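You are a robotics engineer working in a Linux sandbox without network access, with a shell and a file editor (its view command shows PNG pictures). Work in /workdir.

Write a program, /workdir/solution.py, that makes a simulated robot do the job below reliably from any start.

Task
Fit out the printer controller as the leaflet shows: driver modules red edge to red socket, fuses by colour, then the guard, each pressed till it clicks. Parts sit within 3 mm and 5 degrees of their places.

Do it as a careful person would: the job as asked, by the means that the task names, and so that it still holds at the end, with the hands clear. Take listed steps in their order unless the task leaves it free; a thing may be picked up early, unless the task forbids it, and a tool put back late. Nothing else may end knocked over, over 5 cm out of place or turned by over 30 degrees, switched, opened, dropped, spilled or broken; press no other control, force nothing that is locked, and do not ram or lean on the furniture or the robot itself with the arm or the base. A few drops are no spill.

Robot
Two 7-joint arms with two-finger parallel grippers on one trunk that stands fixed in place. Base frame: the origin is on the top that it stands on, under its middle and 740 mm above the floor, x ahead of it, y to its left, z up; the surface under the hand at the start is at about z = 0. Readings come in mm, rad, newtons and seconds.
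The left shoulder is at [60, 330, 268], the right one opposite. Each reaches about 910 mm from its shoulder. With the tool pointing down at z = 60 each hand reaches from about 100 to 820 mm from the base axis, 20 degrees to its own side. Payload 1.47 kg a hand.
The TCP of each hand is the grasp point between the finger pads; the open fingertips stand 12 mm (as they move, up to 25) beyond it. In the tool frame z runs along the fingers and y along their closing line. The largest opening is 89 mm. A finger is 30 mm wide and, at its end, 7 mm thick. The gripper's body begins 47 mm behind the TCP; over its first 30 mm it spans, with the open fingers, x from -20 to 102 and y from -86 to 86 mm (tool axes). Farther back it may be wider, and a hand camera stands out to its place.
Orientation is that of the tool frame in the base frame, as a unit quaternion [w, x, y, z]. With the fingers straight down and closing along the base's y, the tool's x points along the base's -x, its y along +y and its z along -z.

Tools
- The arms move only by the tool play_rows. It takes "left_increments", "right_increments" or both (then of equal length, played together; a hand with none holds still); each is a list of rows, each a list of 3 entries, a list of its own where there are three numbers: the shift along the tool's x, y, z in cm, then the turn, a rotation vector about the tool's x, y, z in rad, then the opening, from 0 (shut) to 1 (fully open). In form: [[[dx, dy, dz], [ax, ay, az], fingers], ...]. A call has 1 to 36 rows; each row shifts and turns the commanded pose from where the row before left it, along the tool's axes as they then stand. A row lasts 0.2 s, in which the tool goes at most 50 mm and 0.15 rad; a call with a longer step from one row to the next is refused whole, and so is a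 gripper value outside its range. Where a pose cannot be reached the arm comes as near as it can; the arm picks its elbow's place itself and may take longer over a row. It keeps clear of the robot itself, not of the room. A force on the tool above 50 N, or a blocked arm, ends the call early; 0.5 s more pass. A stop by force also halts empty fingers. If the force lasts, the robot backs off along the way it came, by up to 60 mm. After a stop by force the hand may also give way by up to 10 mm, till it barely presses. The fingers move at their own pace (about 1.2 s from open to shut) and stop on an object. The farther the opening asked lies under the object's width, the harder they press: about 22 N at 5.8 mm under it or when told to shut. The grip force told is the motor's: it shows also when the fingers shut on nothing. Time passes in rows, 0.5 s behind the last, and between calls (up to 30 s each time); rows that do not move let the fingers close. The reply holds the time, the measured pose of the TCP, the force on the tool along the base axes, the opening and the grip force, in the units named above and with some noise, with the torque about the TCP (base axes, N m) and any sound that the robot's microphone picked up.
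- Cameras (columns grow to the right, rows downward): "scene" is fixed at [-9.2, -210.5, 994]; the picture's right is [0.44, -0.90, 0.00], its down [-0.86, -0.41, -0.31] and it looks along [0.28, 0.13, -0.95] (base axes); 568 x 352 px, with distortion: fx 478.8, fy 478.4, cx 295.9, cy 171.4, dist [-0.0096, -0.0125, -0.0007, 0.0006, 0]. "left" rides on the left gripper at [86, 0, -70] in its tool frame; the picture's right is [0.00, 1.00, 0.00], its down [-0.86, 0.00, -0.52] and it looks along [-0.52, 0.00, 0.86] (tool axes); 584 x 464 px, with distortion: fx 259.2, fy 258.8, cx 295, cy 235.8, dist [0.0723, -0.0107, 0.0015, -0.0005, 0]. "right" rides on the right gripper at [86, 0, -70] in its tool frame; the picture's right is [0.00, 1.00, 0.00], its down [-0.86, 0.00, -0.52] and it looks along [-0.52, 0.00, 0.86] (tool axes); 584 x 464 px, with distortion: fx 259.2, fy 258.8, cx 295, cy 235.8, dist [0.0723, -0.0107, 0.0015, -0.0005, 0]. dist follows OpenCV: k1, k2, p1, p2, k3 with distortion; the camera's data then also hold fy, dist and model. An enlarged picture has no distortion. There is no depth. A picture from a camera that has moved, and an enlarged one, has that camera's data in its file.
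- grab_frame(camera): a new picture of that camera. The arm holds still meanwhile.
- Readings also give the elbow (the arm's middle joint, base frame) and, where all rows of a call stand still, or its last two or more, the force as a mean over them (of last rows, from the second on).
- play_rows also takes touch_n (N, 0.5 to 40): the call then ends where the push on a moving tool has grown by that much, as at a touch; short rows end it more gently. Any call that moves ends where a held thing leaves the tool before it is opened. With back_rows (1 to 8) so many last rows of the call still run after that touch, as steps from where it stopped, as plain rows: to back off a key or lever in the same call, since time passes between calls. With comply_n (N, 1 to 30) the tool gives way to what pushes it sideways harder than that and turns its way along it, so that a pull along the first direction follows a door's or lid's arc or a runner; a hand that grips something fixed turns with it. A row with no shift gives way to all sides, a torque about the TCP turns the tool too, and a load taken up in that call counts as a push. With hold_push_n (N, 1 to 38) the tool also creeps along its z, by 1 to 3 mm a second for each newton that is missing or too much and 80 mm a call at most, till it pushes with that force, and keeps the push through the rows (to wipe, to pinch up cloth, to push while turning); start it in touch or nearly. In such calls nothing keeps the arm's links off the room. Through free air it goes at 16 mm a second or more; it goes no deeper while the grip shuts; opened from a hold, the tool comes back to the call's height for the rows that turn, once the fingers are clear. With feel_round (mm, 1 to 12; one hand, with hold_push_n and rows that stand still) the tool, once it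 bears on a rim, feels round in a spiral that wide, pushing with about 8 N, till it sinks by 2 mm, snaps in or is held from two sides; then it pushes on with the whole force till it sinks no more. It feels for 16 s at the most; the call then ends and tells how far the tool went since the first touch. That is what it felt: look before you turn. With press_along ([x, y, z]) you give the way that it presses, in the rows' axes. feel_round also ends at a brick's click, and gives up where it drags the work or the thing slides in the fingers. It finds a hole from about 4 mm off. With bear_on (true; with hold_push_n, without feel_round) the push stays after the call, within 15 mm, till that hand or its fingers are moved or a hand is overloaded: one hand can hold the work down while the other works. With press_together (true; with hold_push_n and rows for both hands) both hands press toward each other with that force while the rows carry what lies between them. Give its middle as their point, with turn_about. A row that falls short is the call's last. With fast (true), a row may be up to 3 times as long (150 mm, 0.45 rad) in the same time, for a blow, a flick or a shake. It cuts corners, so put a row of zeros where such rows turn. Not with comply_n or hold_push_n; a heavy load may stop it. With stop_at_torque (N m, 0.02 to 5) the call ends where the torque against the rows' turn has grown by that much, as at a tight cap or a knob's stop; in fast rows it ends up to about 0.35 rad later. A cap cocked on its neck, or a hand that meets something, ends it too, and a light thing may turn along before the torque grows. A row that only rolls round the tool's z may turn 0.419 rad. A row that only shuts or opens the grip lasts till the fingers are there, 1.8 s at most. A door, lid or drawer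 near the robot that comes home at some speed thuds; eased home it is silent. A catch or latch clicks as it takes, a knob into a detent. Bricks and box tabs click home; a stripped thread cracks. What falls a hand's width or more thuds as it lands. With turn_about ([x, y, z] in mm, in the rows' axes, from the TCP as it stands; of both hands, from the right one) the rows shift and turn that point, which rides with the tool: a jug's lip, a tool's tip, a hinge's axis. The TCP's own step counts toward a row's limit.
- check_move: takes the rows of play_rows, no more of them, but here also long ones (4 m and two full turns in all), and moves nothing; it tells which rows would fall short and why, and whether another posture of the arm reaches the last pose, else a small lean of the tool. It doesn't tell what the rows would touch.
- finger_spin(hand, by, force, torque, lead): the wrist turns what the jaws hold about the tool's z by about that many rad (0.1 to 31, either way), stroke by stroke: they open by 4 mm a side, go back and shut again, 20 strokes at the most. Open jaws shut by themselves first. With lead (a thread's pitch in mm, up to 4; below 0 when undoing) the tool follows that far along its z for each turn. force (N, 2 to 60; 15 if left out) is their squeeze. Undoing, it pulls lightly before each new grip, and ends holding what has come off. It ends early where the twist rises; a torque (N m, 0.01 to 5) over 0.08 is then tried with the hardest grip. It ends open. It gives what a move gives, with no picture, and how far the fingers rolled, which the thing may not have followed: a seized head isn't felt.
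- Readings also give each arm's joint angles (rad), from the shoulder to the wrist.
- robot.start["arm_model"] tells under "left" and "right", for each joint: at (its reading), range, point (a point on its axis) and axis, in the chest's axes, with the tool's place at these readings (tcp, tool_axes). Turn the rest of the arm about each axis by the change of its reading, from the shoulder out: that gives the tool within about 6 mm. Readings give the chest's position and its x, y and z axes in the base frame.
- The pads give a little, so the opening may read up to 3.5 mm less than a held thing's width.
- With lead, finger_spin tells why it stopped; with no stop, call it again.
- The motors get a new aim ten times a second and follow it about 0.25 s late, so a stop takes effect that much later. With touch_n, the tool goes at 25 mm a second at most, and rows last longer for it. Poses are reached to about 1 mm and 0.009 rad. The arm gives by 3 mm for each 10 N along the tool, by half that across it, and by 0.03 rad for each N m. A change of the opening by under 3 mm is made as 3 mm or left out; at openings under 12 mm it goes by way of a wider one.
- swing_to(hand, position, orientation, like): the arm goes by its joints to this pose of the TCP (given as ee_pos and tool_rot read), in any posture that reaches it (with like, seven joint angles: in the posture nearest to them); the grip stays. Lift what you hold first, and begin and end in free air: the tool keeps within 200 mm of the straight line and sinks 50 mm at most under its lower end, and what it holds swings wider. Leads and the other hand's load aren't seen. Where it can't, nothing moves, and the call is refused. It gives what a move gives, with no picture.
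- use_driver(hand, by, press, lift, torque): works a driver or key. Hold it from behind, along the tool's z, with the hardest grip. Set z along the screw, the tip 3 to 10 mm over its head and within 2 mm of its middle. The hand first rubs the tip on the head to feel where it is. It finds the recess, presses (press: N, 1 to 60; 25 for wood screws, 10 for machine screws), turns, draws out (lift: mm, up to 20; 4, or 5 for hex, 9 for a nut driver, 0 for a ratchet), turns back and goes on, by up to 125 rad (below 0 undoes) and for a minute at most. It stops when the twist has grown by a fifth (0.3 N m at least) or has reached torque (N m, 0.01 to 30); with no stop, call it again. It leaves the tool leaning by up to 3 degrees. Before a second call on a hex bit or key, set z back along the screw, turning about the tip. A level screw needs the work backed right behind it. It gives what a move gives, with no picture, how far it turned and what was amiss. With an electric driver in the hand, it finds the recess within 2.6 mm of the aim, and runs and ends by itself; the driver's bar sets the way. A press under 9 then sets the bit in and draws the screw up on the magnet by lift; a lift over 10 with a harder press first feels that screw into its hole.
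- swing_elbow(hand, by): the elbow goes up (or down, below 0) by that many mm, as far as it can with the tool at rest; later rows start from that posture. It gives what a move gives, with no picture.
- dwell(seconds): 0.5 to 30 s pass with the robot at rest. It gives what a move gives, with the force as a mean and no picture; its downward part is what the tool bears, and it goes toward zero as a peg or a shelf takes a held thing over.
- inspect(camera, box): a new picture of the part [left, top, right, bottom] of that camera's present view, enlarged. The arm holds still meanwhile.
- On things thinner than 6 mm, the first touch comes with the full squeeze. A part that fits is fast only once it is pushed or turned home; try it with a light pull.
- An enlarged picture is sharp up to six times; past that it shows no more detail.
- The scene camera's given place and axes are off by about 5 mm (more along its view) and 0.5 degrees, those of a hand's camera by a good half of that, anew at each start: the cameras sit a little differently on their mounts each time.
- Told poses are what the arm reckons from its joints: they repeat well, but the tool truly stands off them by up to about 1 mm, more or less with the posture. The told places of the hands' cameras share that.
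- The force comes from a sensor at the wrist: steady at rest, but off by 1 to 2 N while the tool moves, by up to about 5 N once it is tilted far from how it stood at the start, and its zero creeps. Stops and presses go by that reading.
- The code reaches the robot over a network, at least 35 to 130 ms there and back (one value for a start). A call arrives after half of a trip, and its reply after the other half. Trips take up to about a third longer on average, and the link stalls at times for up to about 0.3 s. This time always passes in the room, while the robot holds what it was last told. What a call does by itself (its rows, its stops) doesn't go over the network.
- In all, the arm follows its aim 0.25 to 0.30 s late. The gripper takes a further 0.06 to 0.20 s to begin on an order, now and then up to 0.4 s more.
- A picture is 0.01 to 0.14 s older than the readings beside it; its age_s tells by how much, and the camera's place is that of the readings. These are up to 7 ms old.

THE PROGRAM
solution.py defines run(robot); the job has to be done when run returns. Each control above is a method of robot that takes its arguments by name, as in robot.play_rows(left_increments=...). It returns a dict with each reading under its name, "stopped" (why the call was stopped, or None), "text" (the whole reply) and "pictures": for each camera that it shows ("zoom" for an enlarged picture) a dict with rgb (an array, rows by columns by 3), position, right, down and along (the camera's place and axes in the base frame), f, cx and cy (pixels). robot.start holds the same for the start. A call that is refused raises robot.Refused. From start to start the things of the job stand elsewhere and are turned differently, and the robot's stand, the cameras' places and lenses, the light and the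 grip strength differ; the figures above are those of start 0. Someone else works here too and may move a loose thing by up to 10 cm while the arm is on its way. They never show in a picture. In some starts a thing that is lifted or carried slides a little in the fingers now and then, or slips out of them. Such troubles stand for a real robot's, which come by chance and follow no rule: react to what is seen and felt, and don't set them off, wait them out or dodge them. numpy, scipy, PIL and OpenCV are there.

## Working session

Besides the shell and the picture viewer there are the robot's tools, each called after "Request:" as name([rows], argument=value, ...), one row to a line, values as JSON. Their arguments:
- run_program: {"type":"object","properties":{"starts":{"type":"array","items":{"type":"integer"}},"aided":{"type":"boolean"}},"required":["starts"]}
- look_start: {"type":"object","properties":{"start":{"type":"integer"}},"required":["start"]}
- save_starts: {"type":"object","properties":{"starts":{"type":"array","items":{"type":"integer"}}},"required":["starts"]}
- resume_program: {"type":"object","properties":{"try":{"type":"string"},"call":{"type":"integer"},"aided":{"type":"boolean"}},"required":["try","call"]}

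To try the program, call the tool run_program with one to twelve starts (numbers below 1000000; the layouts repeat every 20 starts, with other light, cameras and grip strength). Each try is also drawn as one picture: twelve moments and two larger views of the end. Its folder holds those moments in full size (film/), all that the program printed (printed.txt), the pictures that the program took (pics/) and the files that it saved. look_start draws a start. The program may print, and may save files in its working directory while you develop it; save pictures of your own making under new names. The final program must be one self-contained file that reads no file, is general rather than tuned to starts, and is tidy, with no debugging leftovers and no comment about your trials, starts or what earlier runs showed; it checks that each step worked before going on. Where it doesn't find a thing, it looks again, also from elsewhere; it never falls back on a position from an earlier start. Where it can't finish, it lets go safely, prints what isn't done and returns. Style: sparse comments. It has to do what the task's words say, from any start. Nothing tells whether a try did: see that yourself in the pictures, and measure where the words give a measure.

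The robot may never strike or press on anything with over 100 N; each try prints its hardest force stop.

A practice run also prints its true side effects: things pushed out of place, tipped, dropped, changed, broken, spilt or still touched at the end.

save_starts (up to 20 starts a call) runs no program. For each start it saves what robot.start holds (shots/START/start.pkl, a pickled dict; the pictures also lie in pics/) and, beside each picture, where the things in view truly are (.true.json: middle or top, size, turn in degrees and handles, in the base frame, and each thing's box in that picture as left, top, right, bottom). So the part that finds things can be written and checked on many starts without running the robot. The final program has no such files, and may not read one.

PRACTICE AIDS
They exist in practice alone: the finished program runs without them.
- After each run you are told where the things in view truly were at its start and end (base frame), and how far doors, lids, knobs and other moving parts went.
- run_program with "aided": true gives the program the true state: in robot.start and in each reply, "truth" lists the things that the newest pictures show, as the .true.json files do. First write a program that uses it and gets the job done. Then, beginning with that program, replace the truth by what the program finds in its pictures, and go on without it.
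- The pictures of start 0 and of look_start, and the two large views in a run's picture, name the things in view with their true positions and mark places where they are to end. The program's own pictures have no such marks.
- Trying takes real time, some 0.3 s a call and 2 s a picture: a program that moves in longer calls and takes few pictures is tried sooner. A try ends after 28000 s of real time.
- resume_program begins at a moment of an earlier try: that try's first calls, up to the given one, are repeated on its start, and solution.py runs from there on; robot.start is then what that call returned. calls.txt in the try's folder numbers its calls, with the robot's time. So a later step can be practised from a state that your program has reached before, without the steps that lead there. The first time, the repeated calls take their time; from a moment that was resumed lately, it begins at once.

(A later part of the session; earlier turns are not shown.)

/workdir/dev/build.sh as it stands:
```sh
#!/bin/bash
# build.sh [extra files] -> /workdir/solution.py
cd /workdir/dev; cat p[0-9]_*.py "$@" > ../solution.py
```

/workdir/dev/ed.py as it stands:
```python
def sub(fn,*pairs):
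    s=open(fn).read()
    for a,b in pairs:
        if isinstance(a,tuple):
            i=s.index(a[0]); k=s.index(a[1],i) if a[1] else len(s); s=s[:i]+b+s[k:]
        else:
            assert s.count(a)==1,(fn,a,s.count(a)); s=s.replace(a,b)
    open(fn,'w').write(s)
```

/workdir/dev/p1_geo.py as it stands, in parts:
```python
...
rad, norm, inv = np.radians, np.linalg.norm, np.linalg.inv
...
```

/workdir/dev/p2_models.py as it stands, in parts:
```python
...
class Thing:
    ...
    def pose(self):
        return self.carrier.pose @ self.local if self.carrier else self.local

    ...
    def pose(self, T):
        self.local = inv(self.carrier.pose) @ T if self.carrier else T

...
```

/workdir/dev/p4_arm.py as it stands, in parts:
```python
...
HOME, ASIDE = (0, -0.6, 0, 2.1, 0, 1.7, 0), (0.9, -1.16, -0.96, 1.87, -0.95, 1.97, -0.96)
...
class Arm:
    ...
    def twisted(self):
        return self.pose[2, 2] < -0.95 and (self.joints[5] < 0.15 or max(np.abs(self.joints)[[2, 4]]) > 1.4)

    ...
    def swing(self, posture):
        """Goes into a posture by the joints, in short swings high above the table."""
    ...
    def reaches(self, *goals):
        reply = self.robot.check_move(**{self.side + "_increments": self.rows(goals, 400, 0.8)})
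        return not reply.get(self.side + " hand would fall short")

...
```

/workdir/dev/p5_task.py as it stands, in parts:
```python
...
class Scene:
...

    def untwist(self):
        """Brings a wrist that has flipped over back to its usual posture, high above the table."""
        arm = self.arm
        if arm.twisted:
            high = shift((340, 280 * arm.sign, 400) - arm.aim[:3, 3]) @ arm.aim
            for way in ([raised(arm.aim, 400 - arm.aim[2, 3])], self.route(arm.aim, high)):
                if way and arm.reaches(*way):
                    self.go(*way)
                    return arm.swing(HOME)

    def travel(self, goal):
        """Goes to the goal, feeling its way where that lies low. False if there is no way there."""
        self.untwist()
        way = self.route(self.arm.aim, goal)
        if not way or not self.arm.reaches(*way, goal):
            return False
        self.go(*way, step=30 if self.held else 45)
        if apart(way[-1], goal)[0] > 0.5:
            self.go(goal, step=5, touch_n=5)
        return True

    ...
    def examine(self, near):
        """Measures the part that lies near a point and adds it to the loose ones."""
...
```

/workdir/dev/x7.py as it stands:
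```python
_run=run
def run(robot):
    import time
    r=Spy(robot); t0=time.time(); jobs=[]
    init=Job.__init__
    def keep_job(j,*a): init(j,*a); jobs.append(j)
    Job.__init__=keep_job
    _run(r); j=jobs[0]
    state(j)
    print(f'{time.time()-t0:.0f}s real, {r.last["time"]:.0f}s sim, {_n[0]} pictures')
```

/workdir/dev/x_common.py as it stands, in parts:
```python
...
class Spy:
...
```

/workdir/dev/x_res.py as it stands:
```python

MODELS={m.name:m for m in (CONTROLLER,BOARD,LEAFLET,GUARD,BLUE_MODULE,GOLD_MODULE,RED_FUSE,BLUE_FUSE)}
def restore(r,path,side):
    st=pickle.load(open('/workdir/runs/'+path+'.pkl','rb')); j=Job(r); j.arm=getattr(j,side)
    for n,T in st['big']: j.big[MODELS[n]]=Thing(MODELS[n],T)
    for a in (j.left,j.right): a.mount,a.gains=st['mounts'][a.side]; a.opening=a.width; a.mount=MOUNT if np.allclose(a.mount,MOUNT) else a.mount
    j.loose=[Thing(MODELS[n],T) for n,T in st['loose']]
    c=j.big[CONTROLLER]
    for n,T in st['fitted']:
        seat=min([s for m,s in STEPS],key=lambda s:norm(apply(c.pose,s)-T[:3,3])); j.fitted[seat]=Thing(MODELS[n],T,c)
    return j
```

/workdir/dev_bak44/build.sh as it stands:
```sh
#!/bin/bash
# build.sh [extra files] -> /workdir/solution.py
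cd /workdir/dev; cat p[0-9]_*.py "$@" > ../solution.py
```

```bash
cd /workdir; for s in 044_start132 044_start139; do grep -B34 -A22 "TROUBLE in lay" runs/$s/log.txt | grep -v -E "^[<>] (use|take|check_held z)" | grep -v "check: " | cut -c1-175; echo ======; done
```

```text
[505] l 4  t=997.2 p=[403.4, 414.5, 29.2] w=15.0/24 F=[-0.3, -0.8, 1.7] el=545 q=[-1.3, 0.2, 0.7, 2.6, 1.0, 0.7, 0.6]  
[506] l 7  t=999.1 p=[403.6, 413.9, 53.9] w=15.0/24 F=[-0.1, -0.6, 0.7] el=555 q=[-1.3, 0.1, 0.7, 2.6, 1.0, 0.8, 0.6]  
[507] l 5  t=1000.7 p=[404.0, 414.0, 74.3] w=15.0/24 F=[-0.2, -0.5, 0.8] el=560 q=[-1.3, 0.0, 0.7, 2.6, 1.0, 0.9, 0.7]  
   track blue module 0.72 d=[0.17 0.08 0.07] 0.3deg zoom#100
< check_held 1s G [-5.5  0.  29.9] turned 0.0
< pick 17s 
> deliver z#101
[511] l 19  t=1005.7 p=[428.8, 374.9, 82.5] w=15.0/24 F=[-0.8, -0.7, 0.3] el=352 q=[-1.3, -1.2, 2.1, 2.6, 2.4, -0.1, -0.5]  
[512] l 8 {'touch_n': 5} t=1007.9 p=[429.5, 375.7, 56.1] w=15.0/24 F=[-0.9, -0.7, 0.2] el=332 q=[-1.3, -1.3, 2.1, 2.6, 2.6, -0.0, -0.7]  
> lay z#101
   track blue module 0.83 d=[ 0.02 -0.19 -0.04] 0.6deg zoom#101
< check_held 1s G [-5.5  0.1 29.9] turned 0.0
[514] l 8 {'touch_n': 4} t=1010.1 p=[427.7, 373.3, 34.9] w=15.0/25 F=[-1.0, -0.8, 0.4] el=314 q=[-1.3, -1.3, 2.2, 2.5, 2.8, -0.0, -0.8]  
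   height 6.79
[515] l 12 {'touch_n': 3.5} t=1012.7 p=[428.4, 373.1, 28.5] w=15.0/24 F=[-1.0, -0.7, 0.9] el=306 q=[-1.3, -1.3, 2.2, 2.5, 2.8, -0.0, -0.8] stopped in row 10 (left hand): the a
   height 0.48
[516] l 4  t=1014.5 p=[428.4, 373.1, 28.5] w=24.8/0 F=[-1.0, -0.6, 0.3] el=306 q=[-1.3, -1.3, 2.2, 2.5, 2.8, -0.0, -0.8]  {'stops so far': 1}
[517] l 7  t=1016.4 p=[428.0, 373.9, 53.8] w=24.8/0 F=[-1.0, -0.8, 0.1] el=330 q=[-1.3, -1.3, 2.1, 2.5, 2.7, -0.1, -0.8]  {'stops so far': 1}
!!! TROUBLE in lay: the part is not where it was set down z#101
> recover z#102
[531] l 4  t=1018.8 p=[428.1, 373.9, 53.8] w=29.7/0 F=[-1.1, -0.7, 0.1] el=329 q=[-1.3, -1.3, 2.1, 2.5, 2.7, -0.1, -0.8]  {'stops so far': 1}
[532] l 7  t=1020.8 p=[428.1, 373.4, 78.7] w=29.7/0 F=[-1.1, -0.8, 0.0] el=354 q=[-1.3, -1.2, 2.0, 2.6, 2.7, -0.1, -0.9]  {'stops so far': 1}
[533] l 6  t=1022.5 p=[428.2, 373.9, 108.4] w=29.7/0 F=[-0.8, -0.8, 0.1] el=383 q=[-1.3, -1.1, 2.0, 2.6, 2.6, -0.1, -0.9]  {'stops so far': 1}
< recover 5s 
> survey z#102
[536] l 19  t=1027.0 p=[330.2, 249.8, 329.8] w=29.7/0 F=[-0.9, -0.4, 0.4] el=565 q=[0.8, -0.2, -0.5, 1.9, 3.1, -1.4, -3.0]  {'stops so far': 1}
   locate controller 0.76 58 [ 267. -107.   39.] zoom#103
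   locate leaflet 1.00 38 [416.  44.   0.] zoom#103
   locate board 0.92 73 [291. 115.   9.] zoom#103
[543] l 4  t=1037.0 p=[330.5, 249.4, 400.3] w=88.5/0 F=[-0.9, -0.3, 0.3] el=564 q=[1.0, -0.1, -0.6, 1.7, 3.1, -1.6, -3.0]  {'stops so far': 1}
[544] l 0 {'hand': 'left', 'position': [514.1727532399289, 361.8079091798164, 447.2306830675003], 'like': [0.7832, -0.2384, -0.4688, 1.7632, 2.4488, -0.932, -2.4264], 'orienta
[545] l 0 {'hand': 'left', 'position': [605.3820965642781, 368.1175598265079, 605.4799412340456], 'like': [0.5873999999999999, -0.3288, -0.35159999999999997, 1.847400000000000
[546] l 0 {'hand': 'left', 'position': [581.9226709740926, 253.04035559328122, 657.0166203337951], 'like': [0.39159999999999995, -0.4192, -0.23439999999999994, 1.9316, 1.22440
[547] l 0 {'hand': 'left', 'position': [489.39974123337464, 203.29375480157583, 522.6533639186028], 'like': [0.19579999999999997, -0.5095999999999999, -0.11719999999999997, 2.
[548] l 0 {'hand': 'left', 'position': [335.52270237781954, 329.95446295482867, 390.38487103763913], 'like': [0.0, -0.6, 0.0, 2.1, 0.0, 1.7, 0.0], 'orientation': [-4.122045682
[550] l 19  t=1048.9 p=[446.8, 368.5, 123.6] w=88.5/0 F=[-0.9, -0.4, 0.6] el=565 q=[0.3, -0.1, -0.4, 2.5, -0.1, 0.8, -1.5]  {'stops so far': 1}
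[553] l 19  t=1053.4 p=[469.0, 401.8, 123.5] w=88.9/0 F=[-1.1, -0.7, 0.6] el=562 q=[0.1, -0.0, -0.3, 2.4, -0.0, 0.8, 0.2]  {'stops so far': 1}
======
[454] l 7  t=779.4 p=[321.1, 111.3, 62.3] w=19.2/25 F=[0.6, 0.4, 1.0] el=564 q=[0.3, -0.2, 0.5, 2.9, -1.9, 0.4, 2.6]  
[455] l 5  t=780.9 p=[321.5, 111.1, 82.9] w=19.2/25 F=[0.7, 0.3, 0.9] el=562 q=[0.3, -0.3, 0.5, 2.9, -1.8, 0.3, 2.4]  
   track red fuse 0.76 d=[ 0.58  0.11 -0.88] 0.9deg zoom#87
< check_held 1s G [-12.   -0.1  25.4] turned 1.0
< pick 15s 
> deliver z#88
[459] l 19  t=785.8 p=[417.3, 316.2, 84.0] w=19.2/24 F=[0.7, 0.6, 0.8] el=438 q=[2.1, -0.8, -2.3, 1.9, -3.1, -0.9, 1.1]  
[460] l 8 {'touch_n': 5} t=787.9 p=[417.3, 315.5, 57.4] w=19.2/24 F=[0.5, 0.7, 0.6] el=437 q=[2.2, -0.8, -2.5, 1.9, -2.9, -0.9, 1.0]  
> lay z#88
   track red fuse 0.91 d=[0.03 0.07 0.01] 0.5deg zoom#88
< check_held 1s G [-12.   -0.   25.4] turned 0.9
[462] l 8 {'touch_n': 4} t=790.2 p=[417.0, 315.9, 35.3] w=19.2/24 F=[0.8, 0.7, 0.6] el=428 q=[2.2, -0.9, -2.5, 1.9, -2.9, -0.9, 0.9]  
   height 5.80
[463] l 11 {'touch_n': 3.5} t=792.7 p=[417.5, 316.2, 28.8] w=19.2/25 F=[0.7, 0.6, 1.1] el=424 q=[2.2, -0.9, -2.5, 1.9, -2.9, -0.9, 0.9] stopped in row 10 (left hand): the forc
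   height -0.70
[464] l 4  t=794.4 p=[417.5, 316.2, 28.8] w=28.5/0 F=[0.8, 0.5, 0.6] el=424 q=[2.2, -0.9, -2.5, 1.9, -2.9, -0.9, 0.9]  
[465] l 7  t=796.4 p=[417.3, 316.2, 53.7] w=28.5/0 F=[0.5, 0.2, 0.4] el=439 q=[2.2, -0.8, -2.5, 1.9, -2.9, -0.9, 0.9]  
!!! TROUBLE in lay: the part is not where it was set down z#88
> recover z#89
[480] l 4  t=798.6 p=[417.3, 316.2, 53.6] w=33.3/0 F=[0.5, 0.3, 0.4] el=439 q=[2.2, -0.8, -2.5, 1.9, -2.9, -0.9, 0.9]  
[481] l 7  t=800.6 p=[417.1, 316.4, 78.7] w=33.3/0 F=[0.5, 0.7, 0.9] el=454 q=[2.2, -0.8, -2.5, 1.9, -2.9, -0.9, 0.9]  
[482] l 6  t=802.3 p=[417.4, 316.6, 108.4] w=33.3/0 F=[0.6, 0.6, 0.4] el=469 q=[2.2, -0.7, -2.5, 1.9, -2.8, -1.0, 0.9]  
< recover 4s 
> survey z#89
[484] l 19  t=806.7 p=[269.4, 0.5, 330.1] w=33.3/0 F=[-0.2, 0.4, 0.8] el=520 q=[1.9, 0.5, -1.4, 1.5, -2.7, -1.5, 0.6]  
   locate controller 0.74 54 [279. -64.  39.] zoom#90
   locate leaflet 0.96 69 [431. -90.   0.] zoom#90
   locate board 0.88 84 [288. 107.   9.] zoom#90
[491] l 11  t=819.2 p=[339.6, 280.5, 400.6] w=88.3/0 F=[-0.2, 0.2, 0.6] el=562 q=[2.3, 0.2, -2.3, 1.7, -3.0, -1.6, 0.0]  
[492] l 0 {'hand': 'left', 'position': [512.7931553971455, 164.6078543898958, 379.2603645087793], 'like': [1.8248000000000002, 0.032, -1.832, 1.7591999999999999, -2.3984, -0.9
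[493] l 0 {'hand': 'left', 'position': [658.3117575680837, 220.55250974891663, 484.2625548562617], 'like': [1.3686, -0.126, -1.374, 1.8444, -1.7988000000000002, -0.27940000000
[494] l 0 {'hand': 'left', 'position': [664.0429114708314, 396.4142057867841, 514.5677424223718], 'like': [0.9123999999999999, -0.284, -0.9159999999999999, 1.9296, -1.19920000
[495] l 0 {'hand': 'left', 'position': [528.0575651444298, 447.3647853415958, 446.9750889758406], 'like': [0.45619999999999994, -0.442, -0.45799999999999996, 2.0148, -0.599600
[496] l 0 {'hand': 'left', 'position': [335.43387249804016, 329.9350268701494, 390.25922470986035], 'like': [0.0, -0.6, 0.0, 2.1, 0.0, 1.7, 0.0], 'orientation': [-1.4433810610
[498] l 19  t=831.1 p=[407.8, 277.9, 121.1] w=88.3/0 F=[0.2, 0.7, 1.0] el=565 q=[0.4, -0.2, -0.3, 2.6, -0.1, 0.8, -1.5]  
[501] l 19  t=835.6 p=[437.1, 305.0, 120.3] w=88.3/0 F=[0.1, 0.7, 0.8] el=565 q=[0.2, -0.1, -0.1, 2.5, -0.0, 0.8, 0.2]  
======
```

```bash
cd /workdir/dev; cat > /tmp/e.py <<'E'
from ed import sub
sub('p4_arm.py',
('return self.pose[2, 2] < -0.95 and (self.joints[5] < 0.15 or max(np.abs(self.joints)[[2, 4]]) > 1.4)','return self.joints[5] < 0.15 or max(np.abs(self.joints)[[2, 4]]) > 1.4'))
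sub('p5_task.py',
('''    def untwist(self):
        """Brings a wrist that has flipped over back to its usual posture, high above the table."""
        arm = self.arm
        if arm.twisted:
''','''    def untwist(self, leaning=False):
        """Brings a twisted arm back to its usual posture, high above the table. A leaning tool may need the twist."""
        arm = self.arm
        if arm.twisted and (leaning or arm.pose[2, 2] < -0.95):
'''),
('''                    return arm.swing(HOME)

''','''                    arm.swing(HOME)
                    return not arm.twisted
        return False

'''),
('''arm.reaches(*way, goal):
            return False
''','''arm.reaches(*way, goal):
            return self.untwist(leaning=True) and self.travel(goal)
'''))
E
PYTHONPATH=. python3 /tmp/e.py; cat > x14.py <<'E'
def run(robot):
    r=Spy(robot); p=np.array(robot.start['left_ee_pos'])
    if norm(p[:2]-(428,373.9))<5:
        j=restore(r,'044_start132/trouble102','left'); print(j.examine(np.array([415,360,10.])), j.loose[-1].centre)
    elif norm(p[:2]-(417.3,316.2))<5:
        j=restore(r,'044_start139/trouble89','left'); print(j.examine(np.array([415,300,3.])), j.loose[-1].centre)
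    else:
        j=restore(r,'044_start121/trouble231','left'); j.arm.opening=9; print(j.untwist(),j.arm.joints)
E
./build.sh x_common.py x6.py x_res.py x14.py; cd ..; head -3 runs/044_start132/calls.txt; grep -n -E "t=1016|1016\." runs/044_start132/calls.txt; grep -E "796\.[34]" runs/044_start139/calls.txt;  grep -E "2094\.[234]" runs/044_start121/calls.txt
```

```text
1 0.1 s check_move
2 6.0 s play_rows
3 7.1 s swing_to
517:517 1016.4 s play_rows
518:518 1016.5 s check_move
519:519 1016.5 s check_move
520:520 1016.6 s check_move
521:521 1016.7 s check_move
522:522 1016.8 s check_move
523:523 1016.8 s check_move
524:524 1016.9 s check_move
525:525 1016.9 s check_move
465 796.4 s play_rows
466 796.4 s check_move
1138 2094.3 s play_rows
1139 2094.3 s inspect
1140 2094.4 s inspect
```

Request:
resume_program(try="044_start139", call=465, aided=true)

```text
start 139: the program ran to its end; ended at 816 s after 14 calls; force stops 0; side effects: none; picture: runs/045_start139/film.png
truly, at the start (base frame, mm): printer controller middle [279.0, -65.0, 40.0], turned -176.0 degrees; blue driver module middle [324.0, 206.0, 7.0], turned 70.0 degrees; blue driver module middle [224.0, 89.0, 16.0], turned -11.0 degrees; blue driver module middle [302.0, 76.0, 22.0], turned -94.0 degrees; gold driver module middle [204.0, 145.0, 11.0], turned 166.0 degrees; red blade fuse middle [340.0, 104.0, 11.0], turned -98.0 degrees; blue blade fuse middle [389.0, 132.0, 2.0], turned -171.0 degrees; board guard middle [279.0, -308.0, 20.0], turned 120.0 degrees; controller leaflet middle [523.0, -79.0, 133.0], turned -82.0 degrees; module board middle [289.0, 107.0, 10.0], turned -94.0 degrees; guard board middle [274.0, -370.0, 5.0], turned -96.0 degrees
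truly, at the end (base frame, mm): printer controller middle [279.0, -64.0, 40.0], turned -176.0 degrees; blue driver module middle [297.0, -85.0, 53.0], turned -176.0 degrees; blue driver module middle [265.0, -88.0, 53.0], turned -176.0 degrees; blue driver module middle [328.0, -83.0, 53.0], turned -176.0 degrees; gold driver module middle [233.0, -90.0, 53.0], turned -176.0 degrees; red blade fuse middle [417.0, 302.0, 2.0], turned 176.0 degrees; blue blade fuse middle [389.0, 132.0, 2.0], turned -171.0 degrees; board guard middle [279.0, -308.0, 20.0], turned 120.0 degrees; module board middle [289.0, 107.0, 9.0], turned -94.0 degrees; controller leaflet middle [523.0, -79.0, 133.0], turned -82.0 degrees; guard board middle [274.0, -370.0, 5.0], turned -96.0 degrees
True [416.88455873 305.78895933   2.49122372]
```

Request:
resume_program(try="044_start132", call=517, aided=true)

```text
start 132: the program ran to its end; ended at 1040 s after 17 calls; force stops 0; side effects: none; picture: runs/046_start132/film.png
truly, at the start (base frame, mm): printer controller middle [265.0, -109.0, 40.0], turned -88.0 degrees; blue driver module middle [293.0, 225.0, 7.0], turned 17.0 degrees; blue driver module middle [189.0, 67.0, 10.0], turned -165.0 degrees; blue driver module middle [298.0, 26.0, 10.0], turned -111.0 degrees; gold driver module middle [203.0, 113.0, 12.0], turned -178.0 degrees; red blade fuse middle [365.0, 67.0, 11.0], turned -118.0 degrees; blue blade fuse middle [347.0, 107.0, 11.0], turned -164.0 degrees; board guard middle [290.0, -363.0, 20.0], turned -110.0 degrees; controller leaflet middle [511.0, 35.0, 133.0], turned -95.0 degrees; module board middle [290.0, 115.0, 10.0], turned -90.0 degrees; guard board middle [257.0, -336.0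, 5.0], turned -76.0 degrees
truly, at the end (base frame, mm): printer controller middle [265.0, -109.0, 40.0], turned -88.0 degrees; blue driver module middle [285.0, -60.0, 53.0], turned -88.0 degrees; blue driver module middle [287.0, -92.0, 53.0], turned -87.0 degrees; blue driver module middle [445.0, 389.0, 12.0], turned -47.0 degrees; gold driver module middle [203.0, 113.0, 12.0], turned -178.0 degrees; red blade fuse middle [365.0, 67.0, 11.0], turned -118.0 degrees; blue blade fuse middle [347.0, 107.0, 11.0], turned -164.0 degrees; board guard middle [290.0, -363.0, 20.0], turned -110.0 degrees; module board middle [290.0, 115.0, 10.0], turned -90.0 degrees; controller leaflet middle [511.0, 35.0, 133.0], turned -95.0 degrees
False [202.19234797 112.89169119   6.09938775]
```

Request:
resume_program(try="044_start121", call=1138, aided=true)

```text
start 121: the program ran to its end; ended at 2102 s after 7 calls; force stops 0; side effects: ctl fuse blue is still touched; picture: runs/047_start121/film.png
truly, at the start (base frame, mm): printer controller middle [227.0, -151.0, 40.0], turned 3.0 degrees; blue driver module middle [255.0, 95.0, 22.0], turned -90.0 degrees; blue driver module middle [220.0, -13.0, 12.0], turned -49.0 degrees; blue driver module middle [255.0, 35.0, 22.0], turned -90.0 degrees; gold driver module middle [212.0, 59.0, 16.0], turned 162.0 degrees; red blade fuse middle [328.0, 41.0, 2.0], turned -7.0 degrees; blue blade fuse middle [299.0, 142.0, 2.0], turned 97.0 degrees; board guard middle [221.0, -416.0, 20.0], turned 81.0 degrees; controller leaflet middle [473.0, -85.0, 133.0], turned -85.0 degrees; module board middle [240.0, 65.0, 10.0], turned -90.0 degrees; guard board middle [240.0, -395.0, 5.0], turned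 -70.0 degrees
truly, at the end (base frame, mm): printer controller middle [227.0, -150.0, 40.0], turned 3.0 degrees; blue driver module middle [210.0, -129.0, 54.0], turned 4.0 degrees; blue driver module middle [242.0, -128.0, 53.0], turned 3.0 degrees; blue driver module middle [178.0, -131.0, 53.0], turned 3.0 degrees; gold driver module middle [274.0, -126.0, 53.0], turned 3.0 degrees; red blade fuse middle [177.0, -177.0, 51.0], turned 4.0 degrees; blue blade fuse middle [336.0, 330.0, 357.0], turned 91.0 degrees; board guard middle [221.0, -416.0, 20.0], turned 81.0 degrees; guard board middle [240.0, -395.0, 5.0], turned -70.0 degrees
True [0.0, -0.6, -0.003, 2.101, 0.002, 1.7, -0.003]
```

```bash
cd /workdir/dev; ./build.sh x_common.py x6.py x7.py; cp -r /workdir/dev /workdir/dev_bak48
```

```text
(no output)
```

Request:
run_program(starts=[141,152,153,154,155,156,157,158,159,143,146,149], aided=true)

```text
start 141: the program ran to its end; ended at 1948 s after 1122 calls; force stops 1, the hardest at 50 N; side effects: none; picture: runs/048_start141/film.png
truly, at the start (base frame, mm): printer controller middle [227.0, -151.0, 40.0], turned 3.0 degrees; blue driver module middle [255.0, 95.0, 22.0], turned -90.0 degrees; blue driver module middle [220.0, -13.0, 12.0], turned -49.0 degrees; blue driver module middle [255.0, 35.0, 22.0], turned -90.0 degrees; gold driver module middle [212.0, 59.0, 16.0], turned 162.0 degrees; red blade fuse middle [328.0, 41.0, 2.0], turned -7.0 degrees; blue blade fuse middle [299.0, 142.0, 2.0], turned 97.0 degrees; board guard middle [221.0, -416.0, 20.0], turned 81.0 degrees; controller leaflet middle [473.0, -85.0, 133.0], turned -85.0 degrees; module board middle [240.0, 65.0, 10.0], turned -90.0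 degrees; guard board middle [240.0, -395.0, 5.0], turned -70.0 degrees
truly, at the end (base frame, mm): printer controller middle [227.0, -151.0, 40.0], turned 3.0 degrees; blue driver module middle [210.0, -130.0, 53.0], turned 3.0 degrees; blue driver module middle [242.0, -128.0, 53.0], turned 3.0 degrees; blue driver module middle [178.0, -132.0, 54.0], turned 3.0 degrees; gold driver module middle [274.0, -126.0, 53.0], turned 3.0 degrees; red blade fuse middle [177.0, -178.0, 51.0], turned 5.0 degrees; blue blade fuse middle [213.0, -176.0, 51.0], turned -177.0 degrees; board guard middle [227.0, -151.0, 83.0], turned 3.0 degrees; guard board middle [240.0, -395.0, 5.0], turned -70.0 degrees
trying again: the blue module is not in its seat
trying again: the right arm was stopped: out of reach
All parts and the guard are home.
2882s real, 1948s sim, 215 pictures

start 152: the program ran to its end; ended at 2181 s after 1194 calls; force stops 0; side effects: none; picture: runs/048_start152/film.png
truly, at the start (base frame, mm): printer controller middle [265.0, -109.0, 40.0], turned -88.0 degrees; blue driver module middle [293.0, 225.0, 7.0], turned 17.0 degrees; blue driver module middle [189.0, 67.0, 10.0], turned -165.0 degrees; blue driver module middle [298.0, 26.0, 10.0], turned -111.0 degrees; gold driver module middle [203.0, 113.0, 12.0], turned -178.0 degrees; red blade fuse middle [365.0, 67.0, 11.0], turned -118.0 degrees; blue blade fuse middle [347.0, 107.0, 11.0], turned -164.0 degrees; board guard middle [290.0, -363.0, 20.0], turned -110.0 degrees; controller leaflet middle [511.0, 35.0, 133.0], turned -95.0 degrees; module board middle [290.0, 115.0, 10.0], turned -90.0 degrees; guard board middle [257.0, -336.0, 5.0], turned -76.0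 degrees
truly, at the end (base frame, mm): printer controller middle [265.0, -108.0, 40.0], turned -88.0 degrees; blue driver module middle [285.0, -60.0, 53.0], turned -88.0 degrees; blue driver module middle [287.0, -92.0, 53.0], turned -88.0 degrees; blue driver module middle [288.0, -123.0, 53.0], turned -88.0 degrees; gold driver module middle [290.0, -155.0, 53.0], turned -87.0 degrees; red blade fuse middle [239.0, -58.0, 51.0], turned 92.0 degrees; blue blade fuse middle [241.0, -93.0, 52.0], turned 92.0 degrees; board guard middle [265.0, -108.0, 83.0], turned -88.0 degrees
trying again: the left arm was stopped: stopped in row 11 (left hand): the held thing left the tool; the commanded pose is now the measured one
trying again: the left arm was stopped: stopped in row 24 (left hand): the held thing left the tool; the commanded pose is now the measured one
trying again: the left arm was stopped: stopped in row 16 (left hand): the held thing left the tool; the commanded pose is now the measured one
trying again: the gold module is no longer where it was
trying again: the left arm was stopped: stopped in row 8 (left hand): the held thing left the tool; the commanded pose is now the measured one
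All parts and the guard are home.
3130s real, 2180s sim, 244 pictures

start 153: the program ran to its end; ended at 1248 s after 715 calls; force stops 0; side effects: none; picture: runs/048_start153/film.png
truly, at the start (base frame, mm): printer controller middle [296.0, -168.0, 40.0], turned -20.0 degrees; blue driver module middle [295.0, 95.0, 12.0], turned 124.0 degrees; blue driver module middle [233.0, -2.0, 16.0], turned 130.0 degrees; blue driver module middle [305.0, -15.0, 22.0], turned -90.0 degrees; gold driver module middle [263.0, 76.0, 16.0], turned -115.0 degrees; red blade fuse middle [341.0, -36.0, 11.0], turned -9.0 degrees; blue blade fuse middle [345.0, 45.0, 20.0], turned -90.0 degrees; board guard middle [225.0, -423.0, 20.0], turned -41.0 degrees; controller leaflet middle [520.0, -190.0, 133.0], turned -90.0 degrees; module board middle [290.0, 15.0, 10.0], turned -90.0 degrees; guard board middle [261.0, -479.0, 5.0], turned -109.0 degrees
truly, at the end (base frame, mm): printer controller middle [296.0, -168.0, 40.0], turned -20.0 degrees; blue driver module middle [319.0, -153.0, 53.0], turned -20.0 degrees; blue driver module middle [289.0, -141.0, 53.0], turned -20.0 degrees; blue driver module middle [259.0, -130.0, 53.0], turned -21.0 degrees; gold driver module middle [349.0, -164.0, 53.0], turned -20.0 degrees; red blade fuse middle [239.0, -172.0, 51.0], turned 159.0 degrees; blue blade fuse middle [273.0, -185.0, 51.0], turned -20.0 degrees; board guard middle [296.0, -168.0, 83.0], turned -20.0 degrees; guard board middle [261.0, -479.0, 5.0], turned -109.0 degrees
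trying again: the blue module is not in its seat
All parts and the guard are home.
1964s real, 1248s sim, 144 pictures

start 154: the program ran to its end; ended at 1639 s after 920 calls; force stops 0; side effects: none; picture: runs/048_start154/film.png
truly, at the start (base frame, mm): printer controller middle [266.0, -101.0, 40.0], turned -85.0 degrees; blue driver module middle [305.0, 145.0, 22.0], turned -90.0 degrees; blue driver module middle [283.0, 36.0, 11.0], turned -126.0 degrees; blue driver module middle [329.0, 103.0, 16.0], turned -148.0 degrees; gold driver module middle [241.0, 121.0, 16.0], turned -78.0 degrees; red blade fuse middle [359.0, 60.0, 11.0], turned -66.0 degrees; blue blade fuse middle [374.0, 167.0, 7.0], turned -161.0 degrees; board guard middle [329.0, -368.0, 20.0], turned -92.0 degrees; controller leaflet middle [512.0, -111.0, 133.0], turned -89.0 degrees; module board middle [290.0, 115.0, 10.0], turned -90.0 degrees; guard board middle [287.0, -329.0, 5.0], turned -96.0 degrees
truly, at the end (base frame, mm): printer controller middle [266.0, -101.0, 40.0], turned -85.0 degrees; blue driver module middle [284.0, -51.0, 54.0], turned -85.0 degrees; blue driver module middle [286.0, -83.0, 53.0], turned -85.0 degrees; blue driver module middle [289.0, -115.0, 53.0], turned -85.0 degrees; gold driver module middle [292.0, -147.0, 53.0], turned -85.0 degrees; red blade fuse middle [237.0, -51.0, 51.0], turned -85.0 degrees; blue blade fuse middle [240.0, -87.0, 51.0], turned -85.0 degrees; board guard middle [266.0, -101.0, 83.0], turned 95.0 degrees
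trying again: the fuse does not go into the stand
All parts and the guard are home.
2559s real, 1639s sim, 181 pictures

start 155: the program ran to its end; ended at 1355 s after 779 calls; force stops 0; side effects: none; picture: runs/048_start155/film.png
truly, at the start (base frame, mm): printer controller middle [216.0, -192.0, 40.0], turned -88.0 degrees; blue driver module middle [255.0, 45.0, 22.0], turned -90.0 degrees; blue driver module middle [176.0, -82.0, 10.0], turned -68.0 degrees; blue driver module middle [250.0, -72.0, 10.0], turned -83.0 degrees; gold driver module middle [205.0, 45.0, 22.0], turned -90.0 degrees; red blade fuse middle [275.0, 20.0, 11.0], turned 28.0 degrees; blue blade fuse middle [295.0, 45.0, 20.0], turned -90.0 degrees; board guard middle [246.0, -459.0, 20.0], turned -85.0 degrees; controller leaflet middle [458.0, -179.0, 133.0], turned -91.0 degrees; guard board middle [267.0, -416.0, 5.0], turned -95.0 degrees; module board middle [240.0, 15.0, 10.0], turned -90.0 degrees
truly, at the end (base frame, mm): printer controller middle [216.0, -192.0, 40.0], turned -88.0 degrees; blue driver module middle [237.0, -143.0, 53.0], turned -88.0 degrees; blue driver module middle [239.0, -207.0, 53.0], turned -89.0 degrees; blue driver module middle [238.0, -175.0, 53.0], turned -88.0 degrees; gold driver module middle [239.0, -240.0, 54.0], turned -88.0 degrees; red blade fuse middle [191.0, -141.0, 52.0], turned 92.0 degrees; blue blade fuse middle [192.0, -177.0, 51.0], turned -88.0 degrees; board guard middle [216.0, -192.0, 83.0], turned 92.0 degrees; guard board middle [267.0, -416.0, 5.0], turned -95.0 degrees
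All parts and the guard are home.
2154s real, 1355s sim, 158 pictures

start 156: the program ran to its end; ended at 2072 s after 1148 calls; force stops 0; side effects: none; picture: runs/048_start156/film.png
truly, at the start (base frame, mm): printer controller middle [268.0, -71.0, 40.0], turned -167.0 degrees; blue driver module middle [297.0, 136.0, 22.0], turned -84.0 degrees; blue driver module middle [230.0, 42.0, 16.0], turned 72.0 degrees; blue driver module middle [322.0, 55.0, 16.0], turned 31.0 degrees; gold driver module middle [224.0, 149.0, 16.0], turned -68.0 degrees; red blade fuse middle [377.0, 78.0, 2.0], turned -157.0 degrees; blue blade fuse middle [359.0, 176.0, 8.0], turned 49.0 degrees; board guard middle [281.0, -271.0, 20.0], turned 97.0 degrees; controller leaflet middle [493.0, -130.0, 133.0], turned -90.0 degrees; guard board middle [273.0, -290.0, 5.0], turned -93.0 degrees; module board middle [285.0, 105.0, 10.0], turned -84.0 degrees
truly, at the end (base frame, mm): printer controller middle [268.0, -71.0, 40.0], turned -167.0 degrees; blue driver module middle [320.0, -81.0, 53.0], turned -167.0 degrees; blue driver module middle [289.0, -89.0, 53.0], turned -167.0 degrees; blue driver module middle [258.0, -96.0, 53.0], turned -167.0 degrees; gold driver module middle [227.0, -104.0, 53.0], turned -167.0 degrees; red blade fuse middle [313.0, -36.0, 51.0], turned 13.0 degrees; blue blade fuse middle [278.0, -44.0, 51.0], turned -167.0 degrees; board guard middle [268.0, -71.0, 83.0], turned 13.0 degrees
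trying again: the board is no longer where it was
trying again: the part is not where it was set down
trying again: the left arm was stopped: stopped in row 13 (left hand): the held thing left the tool; the commanded pose is now the measured one
trying again: the fingers met something on their way to the red fuse
trying again: the blue fuse has turned in the fingers
All parts and the guard are home.
2919s real, 2072s sim, 229 pictures

start 157: the program ran to its end; ended at 1809 s after 1081 calls; force stops 0; side effects: none; picture: runs/048_start157/film.png
truly, at the start (base frame, mm): printer controller middle [242.0, -90.0, 40.0], turned -100.0 degrees; blue driver module middle [265.0, 140.0, 22.0], turned -92.0 degrees; blue driver module middle [184.0, 85.0, 16.0], turned -111.0 degrees; blue driver module middle [240.0, 76.0, 16.0], turned -69.0 degrees; gold driver module middle [236.0, 173.0, 16.0], turned -174.0 degrees; red blade fuse middle [298.0, 102.0, 11.0], turned -92.0 degrees; blue blade fuse middle [305.0, 178.0, 7.0], turned 178.0 degrees; board guard middle [239.0, -375.0, 20.0], turned -59.0 degrees; controller leaflet middle [471.0, -114.0, 133.0], turned -94.0 degrees; module board middle [249.0, 110.0, 10.0], turned -92.0 degrees; guard board middle [216.0, -330.0, 5.0], turned -82.0 degrees
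truly, at the end (base frame, mm): printer controller middle [240.0, -91.0, 40.0], turned -99.0 degrees; blue driver module middle [269.0, -47.0, 53.0], turned -99.0 degrees; blue driver module middle [264.0, -79.0, 53.0], turned -99.0 degrees; blue driver module middle [259.0, -110.0, 53.0], turned -99.0 degrees; gold driver module middle [254.0, -142.0, 53.0], turned -99.0 degrees; red blade fuse middle [224.0, -36.0, 51.0], turned 80.0 degrees; blue blade fuse middle [219.0, -72.0, 51.0], turned 81.0 degrees; board guard middle [240.0, -91.0, 83.0], turned 81.0 degrees
trying again: the left arm was stopped: stopped in row 7 (left hand): the force on the tool changed by as much as was asked; the commanded pose now lies on the row's line, as far along as the tool got
trying again: the left arm was stopped: stopped in row 5 (left hand): the held thing left the tool; the commanded pose is now the measured one
trying again: the board is no longer where it was
trying again: the left arm was stopped: stopped in row 4 (left hand): the held thing left the tool; the commanded pose is now the measured one
trying again: the left arm was stopped: stopped in row 23 (left hand): the held thing left the tool; the commanded pose is now the measured one
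trying again: the right arm was stopped: stopped in row 6 (right hand): the held thing left the tool; the commanded pose is now the measured one
trying again: the right arm was stopped: stopped in row 6 (right hand): the held thing left the tool; the commanded pose is now the measured one
All parts and the guard are home.
2799s real, 1809s sim, 232 pictures

start 158: the program ran to its end; ended at 1354 s after 791 calls; force stops 0; side effects: none; picture: runs/048_start158/film.png
truly, at the start (base frame, mm): printer controller middle [299.0, -87.0, 40.0], turned -102.0 degrees; blue driver module middle [294.0, 171.0, 16.0], turned -65.0 degrees; blue driver module middle [226.0, 102.0, 16.0], turned 87.0 degrees; blue driver module middle [285.0, 101.0, 16.0], turned 143.0 degrees; gold driver module middle [255.0, 145.0, 22.0], turned -90.0 degrees; red blade fuse middle [345.0, 85.0, 20.0], turned -90.0 degrees; blue blade fuse middle [393.0, 124.0, 2.0], turned -90.0 degrees; board guard middle [262.0, -400.0, 20.0], turned 2.0 degrees; controller leaflet middle [489.0, -144.0, 133.0], turned -90.0 degrees; module board middle [290.0, 115.0, 10.0], turned -90.0 degrees; guard board middle [286.0, -364.0, 5.0], turned -98.0 degrees
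truly, at the end (base frame, mm): printer controller middle [297.0, -85.0, 40.0], turned -102.0 degrees; blue driver module middle [322.0, -74.0, 53.0], turned -102.0 degrees; blue driver module middle [329.0, -43.0, 53.0], turned -101.0 degrees; blue driver module middle [316.0, -106.0, 53.0], turned -102.0 degrees; gold driver module middle [310.0, -137.0, 53.0], turned -102.0 degrees; red blade fuse middle [284.0, -30.0, 51.0], turned -102.0 degrees; blue blade fuse middle [277.0, -65.0, 51.0], turned -101.0 degrees; board guard middle [297.0, -85.0, 83.0], turned 78.0 degrees; guard board middle [286.0, -364.0, 5.0], turned -98.0 degrees
trying again: the fuse does not go into the stand
All parts and the guard are home.
2219s real, 1354s sim, 156 pictures

start 159: the program ran to its end; ended at 1815 s after 1017 calls; force stops 0; side effects: none; picture: runs/048_start159/film.png
truly, at the start (base frame, mm): printer controller middle [279.0, -64.0, 40.0], turned -176.0 degrees; blue driver module middle [324.0, 207.0, 7.0], turned 70.0 degrees; blue driver module middle [224.0, 89.0, 16.0], turned -11.0 degrees; blue driver module middle [302.0, 76.0, 22.0], turned -94.0 degrees; gold driver module middle [204.0, 145.0, 11.0], turned 166.0 degrees; red blade fuse middle [340.0, 104.0, 11.0], turned -98.0 degrees; blue blade fuse middle [389.0, 132.0, 2.0], turned -171.0 degrees; board guard middle [279.0, -308.0, 20.0], turned 120.0 degrees; controller leaflet middle [523.0, -78.0, 133.0], turned -82.0 degrees; module board middle [289.0, 107.0, 10.0], turned -94.0 degrees
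truly, at the end (base frame, mm): printer controller middle [279.0, -64.0, 40.0], turned -176.0 degrees; blue driver module middle [297.0, -85.0, 53.0], turned -176.0 degrees; blue driver module middle [265.0, -87.0, 53.0], turned -176.0 degrees; blue driver module middle [329.0, -83.0, 53.0], turned -176.0 degrees; gold driver module middle [233.0, -90.0, 53.0], turned -176.0 degrees; red blade fuse middle [330.0, -37.0, 51.0], turned 4.0 degrees; blue blade fuse middle [294.0, -39.0, 51.0], turned -177.0 degrees; board guard middle [279.0, -64.0, 83.0], turned -176.0 degrees; guard board middle [274.0, -369.0, 5.0], turned -96.0 degrees
trying again: the left arm was stopped: stopped in row 7 (left hand): the held thing left the tool; the commanded pose is now the measured one
trying again: the red fuse has turned in the fingers
trying again: the red fuse has turned in the fingers
trying again: the fuse does not go into the stand
trying again: the left arm was stopped: stopped in row 6 (left hand): the held thing left the tool; the commanded pose is now the measured one
trying again: the red fuse has turned in the fingers
trying again: the left arm was stopped: stopped in row 7 (left hand): the held thing left the tool; the commanded pose is now the measured one
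All parts and the guard are home.
2695s real, 1815s sim, 224 pictures

start 143: the program ran to its end; ended at 1851 s after 1042 calls; force stops 0; side effects: none; picture: runs/048_start143/film.png
truly, at the start (base frame, mm): printer controller middle [306.0, -183.0, 40.0], turned 76.0 degrees; blue driver module middle [305.0, 54.0, 22.0], turned -85.0 degrees; blue driver module middle [231.0, -30.0, 16.0], turned 139.0 degrees; blue driver module middle [334.0, -34.0, 16.0], turned 76.0 degrees; gold driver module middle [248.0, 73.0, 16.0], turned -136.0 degrees; red blade fuse middle [351.0, -2.0, 20.0], turned -85.0 degrees; blue blade fuse middle [344.0, 89.0, 11.0], turned 65.0 degrees; board guard middle [288.0, -453.0, 20.0], turned 106.0 degrees; controller leaflet middle [516.0, -227.0, 133.0], turned -87.0 degrees; module board middle [293.0, 23.0, 10.0], turned -85.0 degrees; guard board middle [309.0, -424.0, 5.0], turned -99.0 degrees
truly, at the end (base frame, mm): printer controller middle [306.0, -183.0, 40.0], turned 75.0 degrees; blue driver module middle [272.0, -224.0, 53.0], turned 75.0 degrees; blue driver module middle [280.0, -193.0, 53.0], turned 75.0 degrees; blue driver module middle [289.0, -162.0, 53.0], turned 75.0 degrees; gold driver module middle [297.0, -131.0, 53.0], turned 75.0 degrees; red blade fuse middle [316.0, -240.0, 51.0], turned -104.0 degrees; blue blade fuse middle [325.0, -205.0, 51.0], turned -104.0 degrees; board guard middle [306.0, -183.0, 83.0], turned -105.0 degrees; guard board middle [309.0, -424.0, 5.0], turned -99.0 degrees
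trying again: the left arm was stopped: stopped in row 8 (left hand): the held thing left the tool; the commanded pose is now the measured one
trying again: the left arm was stopped: stopped in row 6 (left hand): the held thing left the tool; the commanded pose is now the measured one
trying again: the fuse does not go into the stand
trying again: the left arm was stopped: stopped in row 6 (left hand): the held thing left the tool; the commanded pose is now the measured one
trying again: the controller is no longer where it was
All parts and the guard are home.
2703s real, 1851s sim, 205 pictures

start 146: the program ran to its end; ended at 1530 s after 838 calls; force stops 0; side effects: none; picture: runs/048_start146/film.png
truly, at the start (base frame, mm): printer controller middle [219.0, -211.0, 40.0], turned -89.0 degrees; blue driver module middle [235.0, 32.0, 16.0], turned 110.0 degrees; blue driver module middle [178.0, -34.0, 16.0], turned -149.0 degrees; blue driver module middle [282.0, -33.0, 16.0], turned -35.0 degrees; gold driver module middle [170.0, 4.0, 16.0], turned -92.0 degrees; red blade fuse middle [311.0, -67.0, 2.0], turned -5.0 degrees; blue blade fuse middle [334.0, 21.0, 2.0], turned -32.0 degrees; board guard middle [257.0, -510.0, 20.0], turned -11.0 degrees; controller leaflet middle [440.0, -209.0, 133.0], turned -92.0 degrees; guard board middle [243.0, -429.0, 5.0], turned -90.0 degrees; module board middle [240.0, 15.0, 10.0], turned -90.0 degrees
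truly, at the end (base frame, mm): printer controller middle [219.0, -211.0, 40.0], turned -89.0 degrees; blue driver module middle [241.0, -194.0, 53.0], turned -89.0 degrees; blue driver module middle [240.0, -162.0, 53.0], turned -89.0 degrees; blue driver module middle [242.0, -226.0, 53.0], turned -89.0 degrees; gold driver module middle [242.0, -258.0, 53.0], turned -89.0 degrees; red blade fuse middle [194.0, -159.0, 51.0], turned 91.0 degrees; blue blade fuse middle [195.0, -195.0, 51.0], turned 91.0 degrees; board guard middle [219.0, -211.0, 83.0], turned 91.0 degrees; guard board middle [243.0, -429.0, 5.0], turned -90.0 degrees
All parts and the guard are home.
2293s real, 1530s sim, 161 pictures

start 149: the program ran to its end; ended at 1173 s after 711 calls; force stops 0; side effects: none; picture: runs/048_start149/film.png
truly, at the start (base frame, mm): printer controller middle [305.0, -81.0, 40.0], turned -95.0 degrees; blue driver module middle [308.0, 147.0, 22.0], turned -91.0 degrees; blue driver module middle [190.0, 88.0, 10.0], turned 173.0 degrees; blue driver module middle [288.0, 68.0, 16.0], turned -175.0 degrees; gold driver module middle [242.0, 121.0, 16.0], turned -134.0 degrees; red blade fuse middle [347.0, 86.0, 20.0], turned -91.0 degrees; blue blade fuse middle [365.0, 178.0, 11.0], turned 83.0 degrees; board guard middle [260.0, -329.0, 20.0], turned -115.0 degrees; controller leaflet middle [514.0, -84.0, 133.0], turned -92.0 degrees; module board middle [293.0, 117.0, 10.0], turned -91.0 degrees; guard board middle [251.0, -352.0, 5.0], turned -111.0 degrees
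truly, at the end (base frame, mm): printer controller middle [303.0, -81.0, 40.0], turned -95.0 degrees; blue driver module middle [329.0, -35.0, 53.0], turned -95.0 degrees; blue driver module middle [327.0, -67.0, 53.0], turned -95.0 degrees; blue driver module middle [324.0, -99.0, 53.0], turned -95.0 degrees; gold driver module middle [321.0, -131.0, 53.0], turned -95.0 degrees; red blade fuse middle [284.0, -27.0, 51.0], turned -95.0 degrees; blue blade fuse middle [281.0, -63.0, 51.0], turned 85.0 degrees; board guard middle [303.0, -81.0, 83.0], turned -95.0 degrees
All parts and the guard are home.
1892s real, 1173s sim, 142 pictures
```

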